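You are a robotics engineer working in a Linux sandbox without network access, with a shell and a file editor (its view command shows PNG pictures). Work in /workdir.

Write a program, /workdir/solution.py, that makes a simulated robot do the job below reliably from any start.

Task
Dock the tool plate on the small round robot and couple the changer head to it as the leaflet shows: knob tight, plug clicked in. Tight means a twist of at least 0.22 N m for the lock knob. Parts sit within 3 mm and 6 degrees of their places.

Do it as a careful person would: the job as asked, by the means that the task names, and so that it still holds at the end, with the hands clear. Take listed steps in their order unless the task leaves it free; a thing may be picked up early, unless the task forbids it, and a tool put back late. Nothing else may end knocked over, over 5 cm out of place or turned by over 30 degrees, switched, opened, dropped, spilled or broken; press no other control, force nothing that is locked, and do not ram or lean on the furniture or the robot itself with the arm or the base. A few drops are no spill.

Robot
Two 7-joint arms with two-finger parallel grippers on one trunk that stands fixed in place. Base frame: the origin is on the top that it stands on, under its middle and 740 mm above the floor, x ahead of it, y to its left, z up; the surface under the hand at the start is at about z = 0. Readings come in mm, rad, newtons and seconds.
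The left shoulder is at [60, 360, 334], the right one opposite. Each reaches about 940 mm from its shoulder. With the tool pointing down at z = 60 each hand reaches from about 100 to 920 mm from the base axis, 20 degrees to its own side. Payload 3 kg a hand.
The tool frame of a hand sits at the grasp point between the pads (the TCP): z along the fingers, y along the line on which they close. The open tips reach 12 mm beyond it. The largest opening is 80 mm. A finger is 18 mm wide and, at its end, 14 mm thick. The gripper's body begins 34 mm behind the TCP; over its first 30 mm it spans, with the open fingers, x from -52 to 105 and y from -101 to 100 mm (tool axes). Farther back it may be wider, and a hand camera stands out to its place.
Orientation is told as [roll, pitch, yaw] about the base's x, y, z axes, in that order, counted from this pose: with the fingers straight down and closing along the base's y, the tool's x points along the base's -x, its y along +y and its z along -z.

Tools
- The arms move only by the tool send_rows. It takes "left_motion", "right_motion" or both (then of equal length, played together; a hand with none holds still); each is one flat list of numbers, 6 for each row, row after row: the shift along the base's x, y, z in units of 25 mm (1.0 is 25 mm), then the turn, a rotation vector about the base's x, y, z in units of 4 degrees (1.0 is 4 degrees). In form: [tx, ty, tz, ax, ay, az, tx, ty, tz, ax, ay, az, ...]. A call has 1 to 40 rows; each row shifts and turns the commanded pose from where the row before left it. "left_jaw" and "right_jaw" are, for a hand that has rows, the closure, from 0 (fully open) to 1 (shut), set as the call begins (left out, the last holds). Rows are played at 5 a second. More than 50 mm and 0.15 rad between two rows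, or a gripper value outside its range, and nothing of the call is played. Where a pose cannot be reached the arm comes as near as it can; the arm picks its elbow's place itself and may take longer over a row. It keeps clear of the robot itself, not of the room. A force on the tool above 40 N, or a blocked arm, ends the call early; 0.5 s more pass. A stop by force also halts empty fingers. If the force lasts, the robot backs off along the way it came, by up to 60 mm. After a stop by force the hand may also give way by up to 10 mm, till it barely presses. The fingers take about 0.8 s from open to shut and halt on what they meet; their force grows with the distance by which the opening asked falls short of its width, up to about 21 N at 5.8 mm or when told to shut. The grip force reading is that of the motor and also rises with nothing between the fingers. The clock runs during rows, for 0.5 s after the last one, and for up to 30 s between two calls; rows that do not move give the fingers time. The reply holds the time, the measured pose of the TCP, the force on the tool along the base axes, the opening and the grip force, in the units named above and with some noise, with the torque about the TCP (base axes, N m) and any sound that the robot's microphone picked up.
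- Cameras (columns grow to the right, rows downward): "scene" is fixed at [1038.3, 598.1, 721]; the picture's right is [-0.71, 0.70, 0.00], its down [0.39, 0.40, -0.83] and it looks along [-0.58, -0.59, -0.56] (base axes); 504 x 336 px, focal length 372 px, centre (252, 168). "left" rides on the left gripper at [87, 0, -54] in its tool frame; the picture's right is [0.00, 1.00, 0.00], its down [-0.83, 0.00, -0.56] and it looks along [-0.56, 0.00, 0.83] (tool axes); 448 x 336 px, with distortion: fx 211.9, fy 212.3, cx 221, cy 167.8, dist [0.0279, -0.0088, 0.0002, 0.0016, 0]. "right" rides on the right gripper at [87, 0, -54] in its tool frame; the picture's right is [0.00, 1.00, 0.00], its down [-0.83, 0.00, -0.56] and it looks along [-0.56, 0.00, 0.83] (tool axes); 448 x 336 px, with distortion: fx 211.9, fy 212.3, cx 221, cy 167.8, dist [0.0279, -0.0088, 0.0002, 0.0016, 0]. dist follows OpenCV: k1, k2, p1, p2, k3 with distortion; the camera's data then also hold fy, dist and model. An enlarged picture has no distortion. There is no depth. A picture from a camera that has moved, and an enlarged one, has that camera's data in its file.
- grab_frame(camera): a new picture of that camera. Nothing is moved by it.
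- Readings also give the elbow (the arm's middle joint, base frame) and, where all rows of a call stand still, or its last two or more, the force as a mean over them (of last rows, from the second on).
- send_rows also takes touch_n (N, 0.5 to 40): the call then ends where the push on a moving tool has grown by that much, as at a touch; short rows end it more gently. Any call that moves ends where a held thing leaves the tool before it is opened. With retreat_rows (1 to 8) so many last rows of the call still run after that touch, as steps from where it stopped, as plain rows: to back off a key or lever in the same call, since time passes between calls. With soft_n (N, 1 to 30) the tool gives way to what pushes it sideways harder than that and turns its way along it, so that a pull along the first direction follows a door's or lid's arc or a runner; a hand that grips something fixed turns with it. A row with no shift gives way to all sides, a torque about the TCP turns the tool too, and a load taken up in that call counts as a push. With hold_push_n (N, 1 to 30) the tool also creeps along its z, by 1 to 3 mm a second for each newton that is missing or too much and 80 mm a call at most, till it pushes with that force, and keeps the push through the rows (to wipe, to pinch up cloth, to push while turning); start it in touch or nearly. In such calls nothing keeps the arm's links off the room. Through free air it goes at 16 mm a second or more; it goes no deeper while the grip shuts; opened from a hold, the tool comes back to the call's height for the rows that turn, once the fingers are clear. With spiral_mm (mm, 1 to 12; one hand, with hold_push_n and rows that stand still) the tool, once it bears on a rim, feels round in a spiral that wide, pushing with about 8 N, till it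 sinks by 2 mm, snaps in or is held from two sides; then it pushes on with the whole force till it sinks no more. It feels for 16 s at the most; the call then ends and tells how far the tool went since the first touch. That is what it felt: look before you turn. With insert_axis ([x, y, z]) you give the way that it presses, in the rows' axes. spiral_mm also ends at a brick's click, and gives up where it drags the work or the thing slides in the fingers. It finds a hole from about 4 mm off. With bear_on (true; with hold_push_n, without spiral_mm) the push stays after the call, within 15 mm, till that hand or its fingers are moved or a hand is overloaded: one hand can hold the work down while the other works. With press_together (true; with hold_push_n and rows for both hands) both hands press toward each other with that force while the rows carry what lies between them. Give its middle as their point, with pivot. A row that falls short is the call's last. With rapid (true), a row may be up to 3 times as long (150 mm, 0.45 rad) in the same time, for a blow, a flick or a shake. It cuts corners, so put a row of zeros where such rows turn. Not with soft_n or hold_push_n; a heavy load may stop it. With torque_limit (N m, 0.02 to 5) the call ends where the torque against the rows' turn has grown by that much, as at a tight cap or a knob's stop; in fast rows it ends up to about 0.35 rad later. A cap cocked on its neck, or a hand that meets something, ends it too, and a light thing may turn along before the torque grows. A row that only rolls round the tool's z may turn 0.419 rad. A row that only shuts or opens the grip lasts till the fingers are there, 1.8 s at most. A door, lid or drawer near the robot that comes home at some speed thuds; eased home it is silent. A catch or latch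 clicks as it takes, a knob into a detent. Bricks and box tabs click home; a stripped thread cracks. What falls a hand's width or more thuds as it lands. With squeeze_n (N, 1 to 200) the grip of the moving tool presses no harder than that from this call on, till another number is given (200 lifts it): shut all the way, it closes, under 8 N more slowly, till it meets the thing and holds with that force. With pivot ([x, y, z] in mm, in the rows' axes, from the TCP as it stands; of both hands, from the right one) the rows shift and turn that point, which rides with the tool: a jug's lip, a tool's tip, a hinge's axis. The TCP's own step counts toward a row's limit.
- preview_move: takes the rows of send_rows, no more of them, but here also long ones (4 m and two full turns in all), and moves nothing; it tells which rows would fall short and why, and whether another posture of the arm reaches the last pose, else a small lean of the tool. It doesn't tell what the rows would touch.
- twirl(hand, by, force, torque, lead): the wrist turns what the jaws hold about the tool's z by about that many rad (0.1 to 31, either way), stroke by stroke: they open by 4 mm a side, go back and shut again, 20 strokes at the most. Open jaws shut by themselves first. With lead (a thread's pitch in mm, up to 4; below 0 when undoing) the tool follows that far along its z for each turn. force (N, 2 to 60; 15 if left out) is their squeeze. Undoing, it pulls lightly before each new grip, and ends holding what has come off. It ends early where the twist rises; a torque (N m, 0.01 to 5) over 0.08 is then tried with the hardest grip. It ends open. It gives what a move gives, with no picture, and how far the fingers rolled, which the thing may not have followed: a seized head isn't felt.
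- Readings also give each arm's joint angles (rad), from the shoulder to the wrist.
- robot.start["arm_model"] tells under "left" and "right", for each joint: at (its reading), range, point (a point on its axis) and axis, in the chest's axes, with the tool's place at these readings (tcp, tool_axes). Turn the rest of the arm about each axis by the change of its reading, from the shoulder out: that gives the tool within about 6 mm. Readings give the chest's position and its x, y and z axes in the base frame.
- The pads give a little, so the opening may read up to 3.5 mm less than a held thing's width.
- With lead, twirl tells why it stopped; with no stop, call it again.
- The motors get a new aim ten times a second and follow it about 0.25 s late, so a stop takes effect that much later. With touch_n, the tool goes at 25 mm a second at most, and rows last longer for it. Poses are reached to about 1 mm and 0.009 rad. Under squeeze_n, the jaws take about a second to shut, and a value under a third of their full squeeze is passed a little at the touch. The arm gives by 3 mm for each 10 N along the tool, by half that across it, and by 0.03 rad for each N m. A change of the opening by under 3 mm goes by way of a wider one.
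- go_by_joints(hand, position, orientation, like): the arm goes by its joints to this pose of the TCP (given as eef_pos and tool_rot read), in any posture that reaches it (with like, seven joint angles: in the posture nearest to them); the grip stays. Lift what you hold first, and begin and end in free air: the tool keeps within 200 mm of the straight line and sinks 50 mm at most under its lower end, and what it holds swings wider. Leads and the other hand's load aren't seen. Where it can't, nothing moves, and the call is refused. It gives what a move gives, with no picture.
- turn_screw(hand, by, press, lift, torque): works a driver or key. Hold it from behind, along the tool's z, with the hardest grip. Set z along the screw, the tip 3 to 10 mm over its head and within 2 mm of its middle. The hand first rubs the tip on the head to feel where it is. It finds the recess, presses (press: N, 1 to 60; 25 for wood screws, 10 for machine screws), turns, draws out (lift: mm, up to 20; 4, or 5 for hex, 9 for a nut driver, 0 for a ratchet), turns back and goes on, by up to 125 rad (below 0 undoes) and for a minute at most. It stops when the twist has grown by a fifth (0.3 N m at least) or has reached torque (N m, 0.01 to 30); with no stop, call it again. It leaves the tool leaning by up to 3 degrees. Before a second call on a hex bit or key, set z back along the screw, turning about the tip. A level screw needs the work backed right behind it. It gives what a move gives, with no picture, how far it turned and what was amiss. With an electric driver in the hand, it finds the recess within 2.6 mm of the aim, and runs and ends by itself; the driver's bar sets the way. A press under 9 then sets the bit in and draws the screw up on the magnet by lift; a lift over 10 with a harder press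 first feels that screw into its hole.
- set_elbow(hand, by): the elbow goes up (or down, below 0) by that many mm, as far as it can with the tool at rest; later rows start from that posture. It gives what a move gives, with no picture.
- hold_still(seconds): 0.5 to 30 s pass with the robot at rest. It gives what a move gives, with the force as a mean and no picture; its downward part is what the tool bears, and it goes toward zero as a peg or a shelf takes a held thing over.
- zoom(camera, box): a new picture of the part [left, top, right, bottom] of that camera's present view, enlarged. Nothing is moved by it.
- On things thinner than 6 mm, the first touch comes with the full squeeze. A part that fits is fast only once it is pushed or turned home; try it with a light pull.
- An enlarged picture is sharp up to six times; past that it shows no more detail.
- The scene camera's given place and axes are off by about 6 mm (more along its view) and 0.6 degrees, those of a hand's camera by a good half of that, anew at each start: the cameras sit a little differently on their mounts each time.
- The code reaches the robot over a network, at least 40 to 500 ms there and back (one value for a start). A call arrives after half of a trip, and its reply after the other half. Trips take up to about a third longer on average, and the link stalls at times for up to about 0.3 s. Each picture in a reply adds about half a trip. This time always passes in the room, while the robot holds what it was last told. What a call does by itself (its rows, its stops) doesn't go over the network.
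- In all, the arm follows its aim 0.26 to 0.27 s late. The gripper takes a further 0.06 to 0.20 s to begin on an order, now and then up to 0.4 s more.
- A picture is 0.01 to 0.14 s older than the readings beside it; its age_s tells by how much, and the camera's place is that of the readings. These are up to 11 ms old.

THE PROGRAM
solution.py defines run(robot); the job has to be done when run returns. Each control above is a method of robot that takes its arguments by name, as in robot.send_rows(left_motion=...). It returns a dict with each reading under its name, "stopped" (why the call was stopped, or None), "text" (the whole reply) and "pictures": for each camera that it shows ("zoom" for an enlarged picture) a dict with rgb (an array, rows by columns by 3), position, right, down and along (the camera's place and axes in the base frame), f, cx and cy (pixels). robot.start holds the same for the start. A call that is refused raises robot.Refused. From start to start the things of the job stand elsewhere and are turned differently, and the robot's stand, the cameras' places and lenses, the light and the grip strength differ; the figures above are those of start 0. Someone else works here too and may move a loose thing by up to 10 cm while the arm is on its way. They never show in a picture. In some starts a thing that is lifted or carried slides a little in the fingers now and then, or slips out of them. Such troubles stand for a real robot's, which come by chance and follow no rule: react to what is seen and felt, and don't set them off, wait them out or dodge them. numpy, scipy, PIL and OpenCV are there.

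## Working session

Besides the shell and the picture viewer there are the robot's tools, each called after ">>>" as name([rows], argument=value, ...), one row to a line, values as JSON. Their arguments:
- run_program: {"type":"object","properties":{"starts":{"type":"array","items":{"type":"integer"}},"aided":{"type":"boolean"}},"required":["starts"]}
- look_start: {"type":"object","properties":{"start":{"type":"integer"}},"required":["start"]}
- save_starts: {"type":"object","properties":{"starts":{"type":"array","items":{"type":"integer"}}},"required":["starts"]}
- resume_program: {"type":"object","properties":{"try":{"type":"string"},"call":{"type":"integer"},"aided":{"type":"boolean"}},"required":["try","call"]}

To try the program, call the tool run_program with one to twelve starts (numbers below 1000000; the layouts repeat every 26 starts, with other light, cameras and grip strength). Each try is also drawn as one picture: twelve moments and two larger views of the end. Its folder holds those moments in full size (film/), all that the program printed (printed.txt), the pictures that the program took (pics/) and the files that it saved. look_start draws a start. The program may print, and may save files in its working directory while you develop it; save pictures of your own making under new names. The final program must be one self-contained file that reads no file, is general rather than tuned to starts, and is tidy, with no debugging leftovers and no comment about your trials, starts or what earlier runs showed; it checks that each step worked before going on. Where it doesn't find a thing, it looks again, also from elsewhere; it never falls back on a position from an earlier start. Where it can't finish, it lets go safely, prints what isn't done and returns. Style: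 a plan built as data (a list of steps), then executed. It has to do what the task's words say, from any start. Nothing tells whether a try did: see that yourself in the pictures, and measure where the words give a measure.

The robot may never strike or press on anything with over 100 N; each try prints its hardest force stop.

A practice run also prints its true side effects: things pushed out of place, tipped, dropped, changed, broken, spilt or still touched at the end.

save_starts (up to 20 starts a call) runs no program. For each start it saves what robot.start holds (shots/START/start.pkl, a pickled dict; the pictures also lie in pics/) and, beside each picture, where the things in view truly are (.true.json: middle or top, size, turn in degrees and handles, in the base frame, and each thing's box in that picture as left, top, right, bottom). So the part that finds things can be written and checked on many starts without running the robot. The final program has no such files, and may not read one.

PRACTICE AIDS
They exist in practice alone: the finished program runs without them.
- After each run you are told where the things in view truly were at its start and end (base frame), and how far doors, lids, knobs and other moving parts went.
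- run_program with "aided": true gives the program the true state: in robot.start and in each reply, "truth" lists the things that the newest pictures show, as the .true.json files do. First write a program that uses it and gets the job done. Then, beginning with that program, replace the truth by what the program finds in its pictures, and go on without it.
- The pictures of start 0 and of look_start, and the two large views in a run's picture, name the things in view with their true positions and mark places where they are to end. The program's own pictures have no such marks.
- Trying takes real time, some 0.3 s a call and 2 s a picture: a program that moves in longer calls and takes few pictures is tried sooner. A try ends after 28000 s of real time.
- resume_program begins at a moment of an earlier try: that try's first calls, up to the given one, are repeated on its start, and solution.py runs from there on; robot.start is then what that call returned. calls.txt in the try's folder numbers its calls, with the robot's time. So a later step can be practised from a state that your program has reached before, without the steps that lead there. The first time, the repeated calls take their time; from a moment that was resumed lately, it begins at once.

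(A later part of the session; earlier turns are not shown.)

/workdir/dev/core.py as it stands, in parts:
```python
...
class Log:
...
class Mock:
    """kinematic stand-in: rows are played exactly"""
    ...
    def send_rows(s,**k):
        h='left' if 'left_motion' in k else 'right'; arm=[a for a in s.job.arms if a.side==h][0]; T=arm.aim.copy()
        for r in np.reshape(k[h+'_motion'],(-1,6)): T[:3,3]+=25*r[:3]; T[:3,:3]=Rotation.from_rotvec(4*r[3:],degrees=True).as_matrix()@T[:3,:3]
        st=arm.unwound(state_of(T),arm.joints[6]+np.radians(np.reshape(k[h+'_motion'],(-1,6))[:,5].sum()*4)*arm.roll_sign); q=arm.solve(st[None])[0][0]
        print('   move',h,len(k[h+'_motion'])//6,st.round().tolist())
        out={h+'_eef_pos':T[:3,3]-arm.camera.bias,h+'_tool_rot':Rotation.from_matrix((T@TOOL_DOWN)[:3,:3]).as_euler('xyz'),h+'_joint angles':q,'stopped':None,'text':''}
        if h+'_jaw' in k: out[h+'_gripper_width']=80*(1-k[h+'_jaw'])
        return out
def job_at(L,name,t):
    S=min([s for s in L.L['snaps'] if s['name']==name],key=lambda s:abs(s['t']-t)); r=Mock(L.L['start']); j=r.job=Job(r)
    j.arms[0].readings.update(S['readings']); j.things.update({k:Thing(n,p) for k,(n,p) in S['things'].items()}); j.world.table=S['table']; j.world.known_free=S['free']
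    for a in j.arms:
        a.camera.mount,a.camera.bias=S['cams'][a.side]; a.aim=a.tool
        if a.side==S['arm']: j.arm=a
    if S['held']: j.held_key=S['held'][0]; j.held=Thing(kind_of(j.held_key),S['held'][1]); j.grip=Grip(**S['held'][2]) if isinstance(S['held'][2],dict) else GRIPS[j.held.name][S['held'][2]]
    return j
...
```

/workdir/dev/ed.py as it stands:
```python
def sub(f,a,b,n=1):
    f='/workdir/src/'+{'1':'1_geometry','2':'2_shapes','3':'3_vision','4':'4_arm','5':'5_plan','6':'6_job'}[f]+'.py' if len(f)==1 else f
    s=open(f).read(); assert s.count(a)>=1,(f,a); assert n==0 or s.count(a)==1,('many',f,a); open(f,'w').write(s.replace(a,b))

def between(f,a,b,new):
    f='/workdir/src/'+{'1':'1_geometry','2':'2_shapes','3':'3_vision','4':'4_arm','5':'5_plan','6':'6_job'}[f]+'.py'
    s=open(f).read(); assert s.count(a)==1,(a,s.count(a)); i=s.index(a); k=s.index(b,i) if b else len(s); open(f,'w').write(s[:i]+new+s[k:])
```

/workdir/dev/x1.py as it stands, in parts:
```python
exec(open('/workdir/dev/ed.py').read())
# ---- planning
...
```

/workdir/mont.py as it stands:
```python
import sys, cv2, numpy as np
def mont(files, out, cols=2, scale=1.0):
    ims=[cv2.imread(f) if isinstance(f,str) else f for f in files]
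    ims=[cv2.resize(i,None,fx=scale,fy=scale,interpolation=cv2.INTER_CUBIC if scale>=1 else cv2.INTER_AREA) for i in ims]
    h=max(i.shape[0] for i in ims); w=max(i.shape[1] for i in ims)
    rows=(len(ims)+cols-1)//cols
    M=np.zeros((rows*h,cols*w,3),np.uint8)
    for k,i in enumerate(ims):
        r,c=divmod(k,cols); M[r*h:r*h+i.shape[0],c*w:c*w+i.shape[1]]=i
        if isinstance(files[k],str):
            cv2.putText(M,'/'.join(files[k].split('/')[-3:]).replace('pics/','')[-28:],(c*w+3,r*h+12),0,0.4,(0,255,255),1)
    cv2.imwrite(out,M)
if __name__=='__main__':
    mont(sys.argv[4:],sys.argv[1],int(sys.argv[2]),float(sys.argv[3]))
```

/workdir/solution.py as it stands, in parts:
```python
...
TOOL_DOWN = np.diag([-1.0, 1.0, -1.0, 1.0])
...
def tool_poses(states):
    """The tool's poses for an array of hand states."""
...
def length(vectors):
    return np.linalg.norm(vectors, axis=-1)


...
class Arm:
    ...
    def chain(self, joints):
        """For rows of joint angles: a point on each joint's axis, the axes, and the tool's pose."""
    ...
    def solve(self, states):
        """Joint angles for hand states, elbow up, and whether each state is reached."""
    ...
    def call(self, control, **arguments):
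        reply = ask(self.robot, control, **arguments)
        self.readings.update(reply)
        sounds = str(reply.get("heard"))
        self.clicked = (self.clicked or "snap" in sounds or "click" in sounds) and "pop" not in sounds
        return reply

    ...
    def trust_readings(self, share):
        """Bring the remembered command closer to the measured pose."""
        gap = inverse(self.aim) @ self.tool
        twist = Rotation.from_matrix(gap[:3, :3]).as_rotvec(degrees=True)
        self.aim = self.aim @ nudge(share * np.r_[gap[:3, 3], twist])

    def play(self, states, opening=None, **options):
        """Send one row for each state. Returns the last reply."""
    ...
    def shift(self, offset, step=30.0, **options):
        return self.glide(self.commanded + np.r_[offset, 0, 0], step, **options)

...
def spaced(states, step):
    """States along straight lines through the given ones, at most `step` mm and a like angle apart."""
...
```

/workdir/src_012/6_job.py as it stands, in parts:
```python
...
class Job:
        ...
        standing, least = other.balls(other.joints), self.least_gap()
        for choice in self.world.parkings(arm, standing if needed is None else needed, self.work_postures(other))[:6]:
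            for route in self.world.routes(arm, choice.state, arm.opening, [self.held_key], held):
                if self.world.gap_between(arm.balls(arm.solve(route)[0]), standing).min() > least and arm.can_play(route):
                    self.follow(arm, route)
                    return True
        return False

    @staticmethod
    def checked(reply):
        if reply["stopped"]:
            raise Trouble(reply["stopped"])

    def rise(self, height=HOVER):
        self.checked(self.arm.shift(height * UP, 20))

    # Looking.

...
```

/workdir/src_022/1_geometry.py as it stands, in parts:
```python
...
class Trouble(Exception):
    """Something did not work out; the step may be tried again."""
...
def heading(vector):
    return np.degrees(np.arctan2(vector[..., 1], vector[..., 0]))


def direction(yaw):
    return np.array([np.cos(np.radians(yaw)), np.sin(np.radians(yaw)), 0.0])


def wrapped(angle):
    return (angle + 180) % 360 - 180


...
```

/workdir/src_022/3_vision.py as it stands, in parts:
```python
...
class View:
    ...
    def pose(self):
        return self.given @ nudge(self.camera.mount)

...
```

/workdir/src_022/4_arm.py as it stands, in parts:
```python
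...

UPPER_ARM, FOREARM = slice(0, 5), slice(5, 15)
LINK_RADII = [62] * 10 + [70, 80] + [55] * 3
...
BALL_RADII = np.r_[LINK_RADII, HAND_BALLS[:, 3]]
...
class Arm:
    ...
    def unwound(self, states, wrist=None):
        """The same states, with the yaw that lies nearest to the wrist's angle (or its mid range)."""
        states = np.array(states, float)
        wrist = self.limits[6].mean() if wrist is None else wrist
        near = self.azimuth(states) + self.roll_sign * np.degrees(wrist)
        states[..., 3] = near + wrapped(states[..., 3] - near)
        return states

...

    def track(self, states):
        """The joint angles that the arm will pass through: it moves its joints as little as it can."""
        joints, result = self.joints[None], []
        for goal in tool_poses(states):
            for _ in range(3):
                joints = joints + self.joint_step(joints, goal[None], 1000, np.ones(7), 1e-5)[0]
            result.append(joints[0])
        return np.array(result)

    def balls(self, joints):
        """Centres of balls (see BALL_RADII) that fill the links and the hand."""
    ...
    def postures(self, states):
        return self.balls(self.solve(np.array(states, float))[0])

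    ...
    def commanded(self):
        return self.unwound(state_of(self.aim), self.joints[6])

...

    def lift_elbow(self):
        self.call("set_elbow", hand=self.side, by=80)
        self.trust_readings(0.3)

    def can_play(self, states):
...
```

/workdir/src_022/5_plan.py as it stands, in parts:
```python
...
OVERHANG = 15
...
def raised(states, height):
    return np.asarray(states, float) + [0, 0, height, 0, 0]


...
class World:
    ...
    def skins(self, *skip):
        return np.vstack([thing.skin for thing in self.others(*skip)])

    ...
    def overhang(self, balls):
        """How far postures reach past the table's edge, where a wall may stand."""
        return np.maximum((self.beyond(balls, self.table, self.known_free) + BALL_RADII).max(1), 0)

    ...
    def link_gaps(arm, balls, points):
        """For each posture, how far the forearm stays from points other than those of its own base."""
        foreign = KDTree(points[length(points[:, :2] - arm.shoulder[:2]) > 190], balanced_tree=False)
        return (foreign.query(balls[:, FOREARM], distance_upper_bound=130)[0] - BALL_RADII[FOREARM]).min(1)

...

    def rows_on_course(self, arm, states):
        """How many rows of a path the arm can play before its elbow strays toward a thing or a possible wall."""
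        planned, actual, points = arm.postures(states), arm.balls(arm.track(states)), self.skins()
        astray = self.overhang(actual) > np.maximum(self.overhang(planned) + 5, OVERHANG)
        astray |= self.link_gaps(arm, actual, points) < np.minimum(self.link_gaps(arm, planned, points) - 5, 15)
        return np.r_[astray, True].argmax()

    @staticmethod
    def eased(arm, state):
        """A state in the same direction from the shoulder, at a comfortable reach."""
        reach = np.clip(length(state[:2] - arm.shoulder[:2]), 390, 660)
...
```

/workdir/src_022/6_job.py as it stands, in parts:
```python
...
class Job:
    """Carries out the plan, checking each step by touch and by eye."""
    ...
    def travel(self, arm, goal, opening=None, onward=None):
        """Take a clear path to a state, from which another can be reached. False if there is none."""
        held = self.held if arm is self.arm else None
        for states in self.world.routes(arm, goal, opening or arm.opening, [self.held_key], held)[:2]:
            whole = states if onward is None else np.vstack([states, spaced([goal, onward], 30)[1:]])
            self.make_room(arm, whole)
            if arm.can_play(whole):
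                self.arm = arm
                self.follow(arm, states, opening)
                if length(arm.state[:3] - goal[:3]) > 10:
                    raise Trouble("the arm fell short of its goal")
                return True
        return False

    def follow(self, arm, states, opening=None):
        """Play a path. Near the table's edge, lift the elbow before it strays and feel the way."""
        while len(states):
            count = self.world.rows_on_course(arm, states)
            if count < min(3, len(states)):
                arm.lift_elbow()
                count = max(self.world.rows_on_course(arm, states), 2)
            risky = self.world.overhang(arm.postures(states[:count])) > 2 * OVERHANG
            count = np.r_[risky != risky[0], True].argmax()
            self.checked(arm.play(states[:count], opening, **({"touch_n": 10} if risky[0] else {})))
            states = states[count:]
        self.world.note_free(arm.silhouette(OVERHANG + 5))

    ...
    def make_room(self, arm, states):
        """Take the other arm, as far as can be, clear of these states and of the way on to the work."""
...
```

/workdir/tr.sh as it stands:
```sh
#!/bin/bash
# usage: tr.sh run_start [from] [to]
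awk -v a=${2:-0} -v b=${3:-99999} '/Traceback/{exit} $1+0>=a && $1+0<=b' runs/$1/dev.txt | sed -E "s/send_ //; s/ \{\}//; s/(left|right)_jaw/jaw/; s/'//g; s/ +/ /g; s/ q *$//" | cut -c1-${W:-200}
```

```bash
cd /workdir && W=230 ./tr.sh 022_start33 296 345; cat runs/022_start33/printed.txt; ls runs/022_start33/film
```

```text
 296.8 confirm pin 1
 296.8 pic 36 right
 296.8 feel_top pin@[336.8, -61.7, 128.0] y-45.2 t0.0 s0.82
 296.8 r 2 [336.1, -63.4, 196.2] [0.1, 25.3, 89.7] F [0.3, -0.1, 0.3] w 23.9
 298.2 r 3 {jaw: 0.99} [336.2, -63.3, 196.3] [0.1, 25.2, 89.7] F [-0.1, 0.2, 0.2] w 0.0
 299.6 r 16 {touch_n: 3} [336.6, -62.4, 178.8] [0.1, 25.2, 89.7] F [-0.7, 0.6, 0.6] w 0.0 q [0.9, 0.0, -0.0, 2.4, -0.3, 1.1, -0.4] TOUCH 
 302.8 r 3 [337.4, -64.2, 233.8] [0.1, 25.1, 89.7] F [-0.3, 0.3, -0.3] w 0.0
 304.0 => feel_top 0.49 cpu 0.0
 304.0 => confirm pin@[336.8, -61.7, 128.0] y-45.2 t0.0 s0.82 seat [337.3 -61. 128. ] cpu 0.3
 304.0 => set_in cpu 8.1
 304.0 set_in pin 2
 304.0 line_up pin 2
 304.0 fetch pin 2
 304.0 find pin 2
 304.0 approach 55
 304.0 park left 35
 304.0 set_e l 0 {hand: left, by: 80} [475.7, 118.4, 469.7] [-0.1, 0.0, -119.7] F [0.4, -0.2, 0.6] w 0.1 q [-1.8, 0.3, 2.5, 2.0, -0.2, 1.4, -1.4] [left hand out of reach, approached as far as the arm can: row 1]
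 308.4 l 1 [475.7, 118.4, 469.8] [-0.1, 0.0, -119.7] F [-0.1, 0.4, -0.8] w 0.1
 309.2 r 8 {jaw: 0.6} [105.4, 178.4, 100.9] [-0.3, -19.1, 63.1] F [-0.6, -0.6, 0.0] w 32.0
 311.6 set_e r 0 {hand: right, by: 80} [105.5, 178.3, 100.9] [-0.1, -19.2, 63.3] F [0.0, -0.1, -0.3] w 32.0 q [1.6, 0.4, -0.2, 2.4, -0.6, 0.1, 0.9] [right hand out of reach, approached as far as the arm can: row 1]
 312.5 r 1 {jaw: 0.6} [76.4, 208.5, 85.2] [-0.2, -25.0, 59.9] F [-0.2, 0.4, -0.1] w 32.0
 313.3 => approach right c58 [77.0, 208.0, 30.0, 60.0, -25.0] w12 dTrue cpu 0.7
 313.3 pick pin 2 right c58 [77.0, 208.0, 30.0, 60.0, -25.0] w12 dTrue
 313.3 look_again pin 2
 313.3 pic 37 right
 313.3 => look_again pin@[75.5, 209.2, -0.0] y0.0 t0.0 s0.71 cpu 0.1
 313.3 r 1 [75.1, 210.3, 77.7] [-0.1, -25.0, 59.9] F [0.1, -0.6, -0.2] w 32.0
 314.3 r 10 {touch_n: 6} [75.5, 209.9, 30.6] [-0.2, -25.0, 59.9] F [0.2, 0.3, -0.2] w 32.0
 316.9 look_again pin 2
 316.9 pic 38 right
 316.9 => look_again pin@[74.9, 208.0, -0.0] y0.0 t0.0 s0.66 cpu 0.1
 316.9 r 1 [75.3, 209.0, 30.8] [-0.2, -25.0, 60.1] F [0.3, 0.2, 1.3] w 32.0
 318.0 r 1 [74.1, 208.7, 29.5] [0.3, -24.8, 60.2] F [-0.4, 0.5, 0.4] w 32.0 q [the right forearm leant on something, up to 5 N]
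 318.9 r 3 {jaw: 1.0} [73.7, 209.0, 30.3] [0.3, -24.8, 60.2] F [-0.2, -0.3, -0.1] w 10.8
 320.0 r 3 [72.6, 208.4, 50.3] [0.3, -24.9, 60.2] F [-0.1, -1.0, 0.0] w 10.8 q row 3 (right hand): the arm was blocked (arm near the robots body); the commanded pose is now the measured one [stops so far: 1]
 321.1 TROUBLE pick stopped in row 3 (right hand): the arm was blocked (arm near the robots body); the commanded pose is now the measured one
 321.1 TROUBLE fetch stopped in row 3 (right hand): the arm was blocked (arm near the robots body); the commanded pose is now the measured one
 321.1 TROUBLE line_up stopped in row 3 (right hand): the arm was blocked (arm near the robots body); the commanded pose is now the measured one
 321.1 TROUBLE set_in stopped in row 3 (right hand): the arm was blocked (arm near the robots body); the commanded pose is now the measured one
 321.1 recover
 321.1 r 6 {touch_n: 15} [72.7, 208.9, 104.5] [0.3, -24.8, 60.2] F [-1.3, 0.4, 0.2] w 10.8 q [stops so far: 1]
 323.9 set_in pin 2
 323.9 line_up pin 2
 323.9 approach 34
 323.9 park left 35
 323.9 set_e r 0 {hand: right, by: 80} [72.7, 208.9, 104.3] [0.3, -24.8, 60.2] F [1.0, 0.0, -0.7] w 10.8 q [1.9, 0.4, -0.4, 2.3, -0.7, 0.1, 1.2] [right hand out of reach, approached as far as the arm can: row 1, stops so far: 1]
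 326.2 r 2 [73.1, 206.4, 171.1] [-0.1, -25.1, 60.5] F [-0.8, 0.4, 0.0] w 10.8 q [stops so far: 1]
 327.6 set_e r 0 {hand: right, by: 80} [73.2, 206.3, 170.9] [0.0, -25.0, 60.5] F [0.4, 0.6, -0.5] w 10.8 q [1.8, 0.2, -0.3, 2.4, -0.7, 0.2, 1.1] [right hand out of reach, approached as far as the arm can: row 1, stops so far: 1]
 328.5 r 2 [74.5, 208.1, 240.4] [0.0, -25.0, 60.5] F [0.2, -0.7, -0.4] w 10.8 q [stops so far: 1]
 329.6 r 16 [364.6, -86.4, 194.4] [0.2, -25.0, 164.5] F [-0.1, -0.7, -0.1] w 10.8 q [2.1, -0.5, -1.5, 2.5, -0.1, 1.0, -2.1] [stops so far: 1]
 333.5 => approach right c15 [366.0, -89.0, 158.0, 165.0, -25.0] wNone dTrue cpu 1.6
 333.5 r 2 {touch_n: 5} [363.6, -87.3, 182.0] [0.1, -24.6, 164.7] F [-0.6, 0.1, -0.4] w 10.8 q [stops so far: 1]
 334.6 look_in_hand
 334.6 pic 39 right
 334.6 => look_in_hand pin@[9.7, -0.1, 29.2] y180.0 t159.4 s0.68 lean 20.6 cpu 1.7
 334.6 adjust plate 
 334.6 => adjust plate@[340.9, -86.1, 124.0] y-45.1 t0.0 s0.87 cpu 0.1
 334.6 r 2 {touch_n: 5} [366.4, -89.4, 175.2] [0.1, -20.9, 164.6] F [0.1, 0.9, -0.6] w 10.8 q [stops so far: 1]
 337.4 r 1 [366.1, -89.3, 175.2] [0.0, -20.4, 164.7] F [0.1, 0.9, -0.3] w 10.8 q [stops so far: 1]
 338.2 => line_up cpu 3.6
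 338.2 lower pin 2 8
 338.2 r 11 {touch_n: 8} [366.6, -89.0, 158.5] [0.0, -20.5, 164.7] F [-1.6, -0.5, 2.4] w 10.8 q [2.2, -0.4, -1.6, 2.5, -0.2, 0.8, -2.1] TOUCH [stops so far: 1]
 341.0 => lower foot 127.8 seat 128.0 cpu 0.0
 341.0 r 1 [365.6, -89.7, 158.6] [-0.1, -20.4, 164.7] F [1.2, 0.3, 0.6] w 10.8 q [stops so far: 1]
 341.8 r 1 [366.2, -89.5, 158.6] [0.0, -21.1, 165.2] F [-1.7, -0.3, 0.2] w 10.8 q [stops so far: 1]
 342.6 let_go
 342.6 r 3 {jaw: 0.7} [367.4, -89.6, 158.5] [0.0, -21.0, 165.2] F [0.6, -0.3, -0.3] w 23.8 q [stops so far: 1]
 344.0 r 3 [366.1, -89.8, 213.2] [0.0, -20.8, 165.1] F [0.0, 0.0, -0.6] w 23.8 q [stops so far: 1]
blue post: done
orange post: done
plate: done
pin 1: done
pin 2: stopped in row 3 (right hand): the arm was blocked (arm near the robot's body); the commanded pose is now the measured one
pin 2: done
head: done
knob: tightened with 0.37 N m
knob: done
plug: done
The job is done.
cpu 141 s 282 MB
00_0s.png
01_33s.png
02_64s.png
03_109s.png
04_146s.png
05_184s.png
06_232s.png
07_291s.png
08_360s.png
09_426s.png
10_613s.png
11_736s.png
```

```bash
cd /workdir && cat > dev/a46.py <<'E'
exec(open('/workdir/dev/core.py').read())
import os
pat=sys.argv[1:] or ['015','016','017','022']
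for r in sorted(sum([glob.glob('runs/%s_*'%p) for p in pat],[])):
    if not os.path.exists(r+'/log.pkl'): continue
    L=Log(os.path.basename(r)); snaps=L.L['snaps']; j=Job(Mock(L.L['start'])); w=j.world
    S=snaps[-1]; T=S['things']
    if 'leaflet' not in T: print(r,'no leaflet'); continue
    c=T['round robot'][1][:3,3]; lf=T['leaflet'][1]; ry=heading(T['round robot'][1][:2,0])
    back=lf[:3,1]; n=max((direction(ry+90*k) for k in range(4)),key=lambda d:d@back)
    edge=((S['table']-c[:2])@n[:2]).max()
    rows=[]
    for nm,h,k,rep in L.L['moves']:
        arm=j.arms[h=='right']; arm.readings.update(rep); b=arm.balls(arm.joints)[0]
        d=(b-c)@n+BALL_RADII; p=((arm.postures([arm.state])[0]-c)@n+BALL_RADII)[:15].max(); rows.append((d[:15].max(),rep['time_s'],h[0],d[:15].argmax(),p))
    m=max(rows); nm=[s for s in snaps if s['t']<m[1]][-1]['name']
    print(r[5:],'lay',int(r.split('start')[1])%26,'wall dir %.0f (rr %.0f; leaflet off %.0f at %.0f,%.0f) edge %.0f'%(heading(n),ry,wrapped(heading(back)-heading(n)),(lf[:3,3]-c)@n,np.cross(n,lf[:3,3]-c)[2],edge),'shoulders',[round((a.shoulder-c)@n) for a in j.arms],'nearest %.0f t%.0f %s ball %d planned %.0f'%m,nm,flush=True)
E
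python3 dev/a46.py 016 017 022
```

```text
016_start53 lay 1 wall dir -90 (rr -180; leaflet off -4 at 311,179) edge 447 shoulders [-441, 279] nearest 415 t27 r ball 6 planned 443 survey
016_start56 lay 4 wall dir 0 (rr -90; leaflet off -13 at 290,152) edge 447 shoulders [-319, -320] nearest 307 t12 l ball 14 planned 308 park
016_start57 lay 5 wall dir -90 (rr -180; leaflet off 1 at 269,176) edge 452 shoulders [-442, 278] nearest 408 t191 r ball 1 planned 391 adjust
016_start58 lay 6 wall dir -90 (rr -180; leaflet off -9 at 278,364) edge 448 shoulders [-440, 280] nearest 456 t27 r ball 6 planned 437 survey
016_start59 lay 7 wall dir 45 (rr -45; leaflet off -7 at 317,121) edge 450 shoulders [120, -392] nearest 400 t949 l ball 7 planned 402 park
016_start62 lay 10 wall dir -90 (rr 180; leaflet off -7 at 270,253) edge 459 shoulders [-439, 281] nearest 468 t52 r ball 8 planned 457 park
016_start63 lay 11 wall dir 1 (rr -89; leaflet off 4 at 277,216) edge 443 shoulders [-365, -371] nearest 264 t57 r ball 12 planned 264 park
016_start65 lay 13 wall dir -90 (rr -180; leaflet off -7 at 284,283) edge 452 shoulders [-440, 280] nearest 436 t10 r ball 8 planned 433 survey
016_start66 lay 14 wall dir 0 (rr -90; leaflet off -3 at 317,309) edge 451 shoulders [-369, -370] nearest 262 t59 r ball 12 planned 261 park
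016_start70 lay 18 wall dir -0 (rr -90; leaflet off -2 at 245,134) edge 453 shoulders [-322, -319] nearest 257 t29 r ball 12 planned 257 park
017_start33 lay 7 wall dir 45 (rr -45; leaflet off -7 at 316,123) edge 439 shoulders [117, -392] nearest 402 t421 l ball 7 planned 401 park
017_start59 lay 7 wall dir 45 (rr -45; leaflet off -7 at 316,121) edge 448 shoulders [118, -392] nearest 432 t246 l ball 7 planned 401 park
017_start61 lay 9 wall dir 0 (rr -90; leaflet off 2 at 283,144) edge 441 shoulders [-319, -321] nearest 310 t265 l ball 12 planned 309 park
017_start67 lay 15 wall dir -90 (rr 180; leaflet off -3 at 252,177) edge 444 shoulders [-439, 281] nearest 432 t346 r ball 8 planned 453 park
017_start68 lay 16 wall dir -90 (rr 180; leaflet off 1 at 298,201) edge 446 shoulders [-440, 280] nearest 429 t26 r ball 6 planned 446 survey
017_start69 lay 17 wall dir -90 (rr -180; leaflet off -2 at 303,146) edge 446 shoulders [-441, 279] nearest 434 t10 r ball 8 planned 431 survey
017_start71 lay 19 wall dir 0 (rr -90; leaflet off 10 at 287,192) edge 461 shoulders [-370, -371] nearest 267 t11 r ball 14 planned 268 survey
017_start78 lay 0 wall dir -90 (rr -180; leaflet off 8 at 304,336) edge 453 shoulders [-441, 279] nearest 409 t608 r ball 6 planned 409 park
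017_start80 lay 2 wall dir -0 (rr -90; leaflet off -3 at 285,367) edge 454 shoulders [-372, -369] nearest 254 t211 l ball 12 planned 253 park
017_start81 lay 3 wall dir -90 (rr 180; leaflet off 7 at 306,241) edge 449 shoulders [-439, 281] nearest 429 t10 r ball 8 planned 428 survey
017_start84 lay 6 wall dir -90 (rr 180; leaflet off -9 at 276,364) edge 450 shoulders [-439, 281] nearest 425 t8 r ball 8 planned 426 survey
017_start86 lay 8 wall dir -90 (rr -180; leaflet off -2 at 269,245) edge 450 shoulders [-440, 280] nearest 456 t256 r ball 8 planned 453 park
022_start33 lay 7 wall dir 45 (rr -45; leaflet off -7 at 316,122) edge 437 shoulders [118, -392] nearest 415 t677 l ball 7 planned 402 park
022_start67 lay 15 wall dir -90 (rr 180; leaflet off -3 at 253,177) edge 444 shoulders [-439, 281] nearest 438 t199 r ball 8 planned 455 park
022_start69 lay 17 wall dir -90 (rr -180; leaflet off -2 at 303,147) edge 448 shoulders [-440, 280] nearest 435 t10 r ball 8 planned 431 survey
022_start79 lay 1 wall dir -90 (rr -180; leaflet off -4 at 310,179) edge 446 shoulders [-441, 279] nearest 421 t11 r ball 8 planned 422 survey
022_start80 lay 2 wall dir -0 (rr -90; leaflet off -3 at 285,360) edge 453 shoulders [-371, -369] nearest 256 t207 l ball 12 planned 256 park
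022_start82 lay 4 wall dir -0 (rr -90; leaflet off -13 at 290,150) edge 457 shoulders [-320, -320] nearest 261 t15 r ball 14 planned 261 park
022_start83 lay 5 wall dir -89 (rr -179; leaflet off 1 at 270,176) edge 447 shoulders [-444, 276] nearest 440 t12 r ball 8 planned 432 survey
022_start87 lay 9 wall dir 0 (rr -90; leaflet off 3 at 281,145) edge 443 shoulders [-320, -320] nearest 308 t50 r ball 12 planned 307 park
022_start88 lay 10 wall dir -90 (rr -180; leaflet off -6 at 268,243) edge 450 shoulders [-444, 276] nearest 424 t420 r ball 6 planned 404 approach
022_start89 lay 11 wall dir 0 (rr -90; leaflet off 4 at 278,218) edge 451 shoulders [-369, -370] nearest 267 t61 r ball 12 planned 266 park
022_start90 lay 12 wall dir -90 (rr -180; leaflet off -18 at 259,386) edge 452 shoulders [-441, 279] nearest 431 t631 r ball 6 planned 409 park
022_start91 lay 13 wall dir -90 (rr -180; leaflet off -6 at 284,276) edge 454 shoulders [-441, 279] nearest 490 t37 r ball 6 planned 463 survey
```

```bash
cd /workdir && cp solution.py dev/solution_022.py && cat > dev/t_gbj.py <<'E'
def run(robot):
    job=Job(robot); np.set_printoptions(precision=2,suppress=True)
    def fix(arm):
        q0=arm.joints; s=arm.commanded; q=arm.solve(s[None])[0][0]; t0=arm.readings['time_s']
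        mid=arm.chain(np.linspace(q0,q,9))[2]; dev=length(mid[:,:3,3]-mid[0,:3,3]).max()
        T=tool_poses(s)[0]; rot=Rotation.from_matrix((T@TOOL_DOWN)[:3,:3]).as_euler('xyz')
        try:
            r=arm.call('go_by_joints',hand=arm.side,position=s[:3].tolist(),orientation=rot.tolist(),like=q.tolist())
            print('from',q0,'\n like',q,'\n got ',arm.joints,'dev %.0f'%dev,'dt %.1f'%(r['time_s']-t0),'err',arm.state-s, [l for l in r['text'].split('\n') if not l.startswith(('left_','right_','chest','time_s'))])
        except Trouble as t: print('from',q0,'like',q,t)
        arm.trust_readings(1.0)
    l,r=job.arms
    l.play(spaced([l.commanded,[605,162,470,-20,0]],30)[1:])
    r.play(spaced([r.commanded,[540,-360,470,0,0],[400,-357,404,-70,12],[372,-202,404,62,-.6]],30)[1:]); fix(r)
    r.shift([0,0,-5]); print(r.joints, r.state)
    r.play(spaced([r.commanded,[363,-187,404,76,-2]],30)[1:]); fix(r)
    r.play(spaced([r.commanded,[600,-300,300,0,0]],30)[1:]); fix(r)
    r.call('set_elbow',hand='right',by=-30); r.trust_readings(1); fix(r)
    l.play(spaced([l.commanded,[560,200,400,-20,0],[420,40,400,-90,0],[520,300,380,-100,0]],30)[1:]); fix(l)
    l.play(spaced([l.commanded,[500,200,400,-20,25],[700,40,400,60,-25]],30)[1:]); fix(l)
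    fix(l)
E
cat src/*.py dev/t_gbj.py > solution.py; cat runs/022_start91/calls.txt | head -3
```

```text
1 0.3 s zoom
2 0.9 s zoom
3 1.4 s zoom
```

>>> run_program(starts=[91], aided=true)

```text
start 91: the program ran to its end; ended at 42 s after 15 calls; force stops 0; side effects: none; picture: runs/023_start91/film.png
truly, at the start (base frame, mm): blue rest post middle [556.0, -14.0, 25.0], turned 0.0 degrees; orange rest post middle [578.0, 32.0, 25.0], turned 127.0 degrees; oval tool plate middle [160.0, 141.0, 27.0], turned 113.0 degrees; guide pin middle [498.0, 140.0, 18.0], turned -92.0 degrees; guide pin middle [594.0, -136.0, 18.0], turned 52.0 degrees; changer head middle [157.0, -105.0, 13.0], turned -119.0 degrees; lock knob middle [577.0, 166.0, 9.0], turned 1.0 degrees; code plug middle [787.0, 86.0, 22.0], turned 109.0 degrees; leaflet middle [676.0, -363.0, 133.0], turned 173.0 degrees; small round robot middle [400.0, -80.0, 50.0], turned -180.0 degrees; peg holder middle [670.0, -60.0, 9.0], turned -180.0 degrees
truly, at the end (base frame, mm): blue rest post middle [556.0, -14.0, 25.0], turned 0.0 degrees; orange rest post middle [578.0, 32.0, 25.0], turned 127.0 degrees; oval tool plate middle [160.0, 141.0, 27.0], turned 113.0 degrees; guide pin middle [498.0, 140.0, 18.0], turned -92.0 degrees; guide pin middle [594.0, -136.0, 18.0], turned 52.0 degrees; changer head middle [157.0, -105.0, 13.0], turned -119.0 degrees; lock knob middle [577.0, 166.0, 9.0], turned 1.0 degrees; code plug middle [787.0, 86.0, 22.0], turned 109.0 degrees; leaflet middle [676.0, -363.0, 133.0], turned 173.0 degrees; peg holder middle [670.0, -60.0, 9.0], turned -180.0 degrees; small round robot middle [400.0, -80.0, 50.0], turned -180.0 degrees
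from [ 0.55 -0.68 -0.07  2.52 -0.04  1.29 -0.58] 
 like [ 0.47 -0.67 -0.    2.51  0.01  1.29 -0.62] 
 got  [ 0.47 -0.67 -0.    2.51  0.01  1.29 -0.62] dev 1 dt 1.2 err [ 0.06 -0.3  -0.12  0.02 -0.06] []
[ 0.47 -0.67 -0.    2.52  0.01  1.28 -0.62] [ 371.9  -202.2   399.3    62.11   -0.69]
from [ 0.54 -0.69 -0.03  2.52  0.01  1.28 -0.81] 
 like [ 0.51 -0.69 -0.    2.52  0.03  1.28 -0.83] 
 got  [ 0.51 -0.69 -0.    2.52  0.02  1.28 -0.82] dev 1 dt 1.1 err [-0.11 -0.21 -0.04 -0.16  0.11] []
from [ 0.17  0.03 -0.06  2.12  0.01  0.99  0.11] 
 like [0.11 0.02 0.   2.13 0.   0.99 0.11] 
 got  [ 0.17  0.02 -0.06  2.13  0.    0.99  0.1 ] dev 2 dt 1.1 err [ 0.33 -0.44  0.2   0.23 -0.17] []
from [-1.35  0.31  1.54  2.12 -0.37  1.04  0.38] 
 like [ 0.11  0.02 -0.    2.13 -0.    0.99  0.11] 
 got  [-0.1   0.02  0.21  2.13 -0.01  0.99  0.12] dev 54 dt 3.7 err [-0.3  -0.1  -0.2  -0.17  0.06] ['hardest press of base, trunk or arm so far: 50 N', 'stops so far: 1']
from [ 0.26 -0.29 -0.11  2.26 -0.03  1.16 -1.58] 
 like [ 0.13 -0.29  0.    2.26  0.    1.17 -1.62] 
 got  [ 0.14 -0.29 -0.01  2.26 -0.    1.16 -1.61] dev 2 dt 1.3 err [ 0.17  0.06 -0.31  0.05  0.03] ['hardest press of base, trunk or arm so far: 50 N', 'stops so far: 1']
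from [ 0.47  0.56  0.18  1.15 -0.53  1.5   1.72] 
 like [ 0.58  0.55 -0.    1.15 -0.44  1.48  1.68] 
 got  [ 0.57  0.55  0.01  1.15 -0.45  1.48  1.68] dev 1 dt 1.4 err [ 0.07 -0.22  0.12 -0.25 -0.07] ['hardest press of base, trunk or arm so far: 50 N', 'stops so far: 1']
from [ 0.57  0.55  0.01  1.15 -0.45  1.48  1.68] 
 like [ 0.58  0.55 -0.    1.15 -0.44  1.47  1.67] 
 got  [ 0.57  0.55  0.02  1.15 -0.45  1.48  1.68] dev 1 dt 1.1 err [-0.   0.  -0.2  0.   0. ] ['hardest press of base, trunk or arm so far: 50 N', 'stops so far: 1']
```

```bash
cd /workdir && grep -l "hardest press" runs/*/dev.txt; cat > dev/a47.py <<'E'
exec(open('/workdir/dev/core.py').read())
np.set_printoptions(precision=2,suppress=True,linewidth=170)
for run,t,side,s in (('017_start81',307,0,[765,43,17,33,-25]),('022_start33',313,1,[75,209,30,60,-25]),('017_start33',397,1,[24,196,18,-120,30]),('017_start59',295,0,[45,-128,30,-30,15]),('016_start62',300,1,None),('022_start88',360,1,None),('017_start86',411,1,None)):
    L=Log(run); j=job_at(L,'pick',t); w=j.world; arm=j.arm
    S=min([x for x in L.L['snaps'] if x['name']=='pick'],key=lambda x:abs(x['t']-t)); print(run,S['args'])
    s=arm.unwound(eval(S['args'][1][S['args'][1].index('['):S['args'][1].index(']')+1])); D=spaced([raised(s,55),s],14); pts=w.skins()
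    P=arm.solve(D)[0]; print(' planned',P[0],P[-1],w.link_gaps(arm,arm.balls(P),pts))
    A=arm.track(D); print(' as was ',A[0],A[-1],w.link_gaps(arm,arm.balls(A),pts))
    arm.readings[arm.side+'_joint angles']=P[0]; A=arm.track(D); print(' squared',A[0],A[-1],w.link_gaps(arm,arm.balls(A),pts))
E
python3 dev/a47.py
```

```text
runs/012_start6/dev.txt
017_start81 ['pin 1', 'left c31 [764.0, 43.0, 17.0, 33.0, -25.0] w12 dTrue']
 planned [ 0.48  0.96 -0.01  1.34 -0.58  0.71  1.47] [ 0.48  1.07 -0.02  1.27 -0.61  0.66  1.51] [  inf 57.48 44.67 32.01 19.55]
 as was  [ 0.97  1.1  -0.67  1.36  0.3   0.65  1.02] [ 0.94  1.21 -0.64  1.29  0.31  0.6   1.05] [36.61 26.41 17.28  9.64  1.6 ]
 squared [ 0.48  0.96 -0.01  1.34 -0.58  0.71  1.47] [ 0.49  1.07 -0.03  1.27 -0.59  0.66  1.51] [  inf 57.39 44.49 31.71 19.13]
022_start33 ['pin 2', 'right c58 [77.0, 208.0, 30.0, 60.0, -25.0] w12 dTrue']
 planned [ 1.54  0.45 -0.09  2.24 -1.21  0.15  1.6 ] [ 1.83  0.64 -0.4   2.16 -1.26 -0.03  1.77] [37.34 40.3  40.78 38.76 28.39]
 as was  [ 1.93  0.48 -0.46  2.31 -0.77  0.01  1.28] [ 2.    0.67 -0.53  2.25 -0.76 -0.12  1.36] [ 3.25  2.56  2.04  0.98 -0.16]
 squared [ 1.54  0.45 -0.09  2.24 -1.21  0.15  1.6 ] [ 1.64  0.61 -0.2   2.14 -1.43  0.07  1.87] [37.34 40.8  44.49 43.15 35.83]
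017_start33 ['knob', 'right c151 [25.0, 193.0, 18.0, 240.0, 30.0] w35 dFalse']
 planned [ 1.62  0.46 -0.05  2.23 -1.59  0.23 -1.08] [ 1.68  0.61 -0.1   2.13 -1.79  0.22 -0.84] [4.63 3.46 3.48 5.51 5.77]
 as was  [ 2.13  0.53 -0.58  2.25 -1.39  0.02 -1.13] [ 2.17  0.74 -0.62  2.07 -1.78 -0.07 -0.62] [ -3.24  -5.32 -14.75 -24.65 -29.13]
 squared [ 1.62  0.46 -0.05  2.23 -1.59  0.23 -1.08] [ 1.63  0.61 -0.06  2.13 -1.79  0.24 -0.85] [4.63 3.46 3.48 5.51 5.77]
017_start59 ['pin 1', 'left c59 [46.0, -129.0, 29.0, -30.0, 15.0] w12 dTrue']
 planned [1.55 0.34 0.   2.32 0.37 0.65 0.71] [1.56 0.48 0.01 2.29 0.44 0.55 0.65] [23.64 20.21 16.89 13.71 10.37]
 as was  [-1.12 -0.38  2.69  2.3   0.62  0.72  0.55] [-1.17 -0.53  2.76  2.26  0.74  0.65  0.45] [  2.61  -1.35  -5.49  -9.2  -13.  ]
 squared [1.55 0.34 0.   2.32 0.37 0.65 0.71] [1.54 0.48 0.03 2.29 0.42 0.54 0.66] [23.64 20.47 17.48 14.68 11.86]
016_start62 ['pin 2', 'right c53 [910.0, -147.0, 30.0, 195.0, 30.0] w12 dTrue']
 planned [ 0.24  1.26  0.    0.86  0.02  0.5  -3.17] [ 0.24  1.46  0.    0.64  0.02  0.52 -3.17] [37.53 30.69 24.04 17.62  5.69]
 as was  [ 0.1   1.29  0.28  0.84 -0.39  0.52 -3.01] [ 0.14  1.48  0.28  0.62 -0.37  0.54 -3.05] [31.93 25.66 18.94 12.65  2.61]
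 squared [ 0.24  1.26  0.    0.86  0.02  0.5  -3.17] [ 0.24  1.46  0.    0.64  0.02  0.52 -3.17] [37.53 30.69 24.03 17.62  5.69]
022_start88 ['pin 2', 'right c51 [910.0, -148.0, 30.0, 195.0, 30.0] w12 dTrue']
 planned [ 0.24  1.26  0.    0.86  0.02  0.49 -3.17] [ 0.24  1.45  0.    0.65  0.02  0.51 -3.17] [35.51 28.74 22.17 15.86  5.88]
 as was  [ 0.17  1.27  0.14  0.86 -0.19  0.5  -3.08] [ 0.18  1.46  0.14  0.65 -0.19  0.52 -3.1 ] [31.59 25.12 18.57 12.11  3.98]
 squared [ 0.24  1.26  0.    0.86  0.02  0.49 -3.17] [ 0.24  1.45  0.    0.65  0.02  0.51 -3.17] [35.51 28.74 22.17 15.86  5.88]
017_start86 ['knob', 'right c107 [880.0, -151.0, 18.0, 165.0, 25.0] w35 dFalse']
 planned [ 0.28  1.19 -0.01  0.96 -0.35  0.64 -2.36] [ 0.28  1.34 -0.01  0.83 -0.36  0.63 -2.35] [  inf 66.9  57.91 48.83 39.87]
 as was  [ 0.06  1.24  0.4   0.92 -0.84  0.75 -2.19] [ 0.1   1.38  0.38  0.79 -0.84  0.72 -2.21] [34.06 26.35 19.03 12.59  7.92]
 squared [ 0.28  1.19 -0.01  0.96 -0.35  0.64 -2.36] [ 0.28  1.34 -0.02  0.83 -0.35  0.63 -2.35] [  inf 67.08 58.25 49.28 40.37]
```

```bash
cd /workdir && grep -m2 -B1 "hardest press" runs/012_start6/dev.txt | cut -c1-420; cat > dev/e1.py <<'E'
exec(open('/workdir/dev/ed.py').read())
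sub('4','''    def track(self, states):
        """The joint angles that the arm will pass through: it moves its joints as little as it can."""
        joints, result = self.joints[None], []
''','''    def track(self, states, start=None):
        """The joint angles that the arm will pass through: it moves its joints as little as it can."""
        joints, result = (self.joints if start is None else start)[None], []
''')
sub('4','''    def lift_elbow(self):
        self.call("set_elbow", hand=self.side, by=80)
        self.trust_readings(0.3)
''','''    def square_up(self):
        """Swing the elbow, in steps so small that the hand stays put, to the posture that planning counts on."""
        state, place = self.commanded[None], pose(-self.camera.bias) @ self.aim @ TOOL_DOWN
        (planned,), (reached,) = self.solve(state)
        steps = int(np.abs(planned - self.joints).max() / 0.4 + 0.95) if reached else 0
        for guess in np.linspace(self.joints, planned, steps + 1)[1:]:
            like = self.track(state, guess)[0]
            before, midway = self.balls([self.joints, (self.joints + like) / 2])[:, HAND]
            if length(midway - before).max() > 8:
                break
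            self.call("go_by_joints", hand=self.side, position=place[:3, 3].tolist(), like=like.tolist(),
                      orientation=Rotation.from_matrix(place[:3, :3]).as_euler("xyz").tolist())
''')
sub('4','UPPER_ARM, FOREARM = slice(0, 5), slice(5, 15)','UPPER_ARM, FOREARM, HAND = slice(0, 5), slice(5, 15), slice(15, 19)')
between('5','    def rows_on_course(self, arm, states):','    @staticmethod\n    def eased','''    def rows_on_course(self, arm, states):
        """How many rows of a path the arm can play before its elbow strays far, or toward a thing or a possible wall."""
        joints, points = (arm.solve(states)[0], arm.track(states)), self.skins()
        planned, actual = map(arm.balls, joints)
        astray = np.abs(joints[1] - joints[0])[:, 2] > 0.6
        astray |= self.overhang(actual) > np.maximum(self.overhang(planned) + 5, OVERHANG)
        astray |= self.link_gaps(arm, actual, points) < np.minimum(self.link_gaps(arm, planned, points) - 2, 20)
        return np.r_[astray, True].argmax()

''')
sub('6','''            whole = states if onward is None else np.vstack([states, spaced([goal, onward], 30)[1:]])
            self.make_room(arm, whole)
''','''            last_leg = np.zeros((0, 5)) if onward is None else spaced([goal, onward], 30)[1:]
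            whole = np.vstack([states, last_leg])
            self.make_room(arm, whole)
''')
sub('6','''                    raise Trouble("the arm fell short of its goal")
''','''                    raise Trouble("the arm fell short of its goal")
                if len(last_leg) and self.world.rows_on_course(arm, last_leg) < len(last_leg):
                    arm.square_up()
''')
sub('6','''Play a path. Near the table's edge, lift the elbow before it strays and feel the way.''','''Play a path, bringing the elbow back whenever it strays. Past the table's edge, feel the way.''')
sub('6','arm.lift_elbow()','arm.square_up()',0)
E
cat dev/ed.py; python3 dev/e1.py && ./build.sh && grep -n "square_up" -B3 -A3 src/6_job.py
```

```text
 231.7       send_ l 10 {} [435.5, 294.9, 330.6] [0.3, -0.6, -100.1] F [0.5, 0.7, 0.3] w 24.1 q   
 241.6       send_ r 35 {'right_jaw': 0.6} [462.1, -359.3, 331.4] [-0.3, 0.1, -21.7] F [-0.2, -0.1, -0.7] w 31.9 q [0.5, -0.5, -0.5, 2.5, -0.3, 1.1, 0.6] row 14 (right hand): the arm was blocked (forearm on something outside); the commanded pose is now the measured one ['the right forearm leant on something, up to 50 N', 'hardest press of base, trunk or arm so far: 31 N', 'stops so far: 1']
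--
 246.4    find pin 2
 246.4       send_ r 24 {'right_jaw': 0.6} [503.0, -252.6, 81.7] [0.1, -0.1, 105.1] F [-0.1, 0.1, -0.6] w 31.9 q [1.0, 0.3, -0.7, 2.5, 0.6, 0.4, -2.0]  ['hardest press of base, trunk or arm so far: 31 N', 'stops so far: 1']
def sub(f,a,b,n=1):
    f='/workdir/src/'+{'1':'1_geometry','2':'2_shapes','3':'3_vision','4':'4_arm','5':'5_plan','6':'6_job'}[f]+'.py' if len(f)==1 else f
    s=open(f).read(); assert s.count(a)>=1,(f,a); assert n==0 or s.count(a)==1,('many',f,a); open(f,'w').write(s.replace(a,b))

def between(f,a,b,new):
    f='/workdir/src/'+{'1':'1_geometry','2':'2_shapes','3':'3_vision','4':'4_arm','5':'5_plan','6':'6_job'}[f]+'.py'
    s=open(f).read(); assert s.count(a)==1,(a,s.count(a)); i=s.index(a); k=s.index(b,i) if b else len(s); open(f,'w').write(s[:i]+new+s[k:])
2052 main.py
66-                if length(arm.state[:3] - goal[:3]) > 10:
67-                    raise Trouble("the arm fell short of its goal")
68-                if len(last_leg) and self.world.rows_on_course(arm, last_leg) < len(last_leg):
69:                    arm.square_up()
70-                return True
71-        return False
72-
--
75-        while len(states):
76-            count = self.world.rows_on_course(arm, states)
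77-            if count < min(3, len(states)):
78:                arm.square_up()
79-                count = max(self.world.rows_on_course(arm, states), 2)
80-            risky = self.world.overhang(arm.postures(states[:count])) > 2 * OVERHANG
81-            count = np.r_[risky != risky[0], True].argmax()
--
117-                if self.world.gap_between(arm.postures(route), standing).min() > passing_gap and arm.can_play(route):
118-                    self.follow(arm, route)
119-                    if self.world.gap_between(arm.balls(arm.joints), needed)[0] < ARM_GAP:
120:                        arm.square_up()
121-                    return True
122-        return False
123-
```

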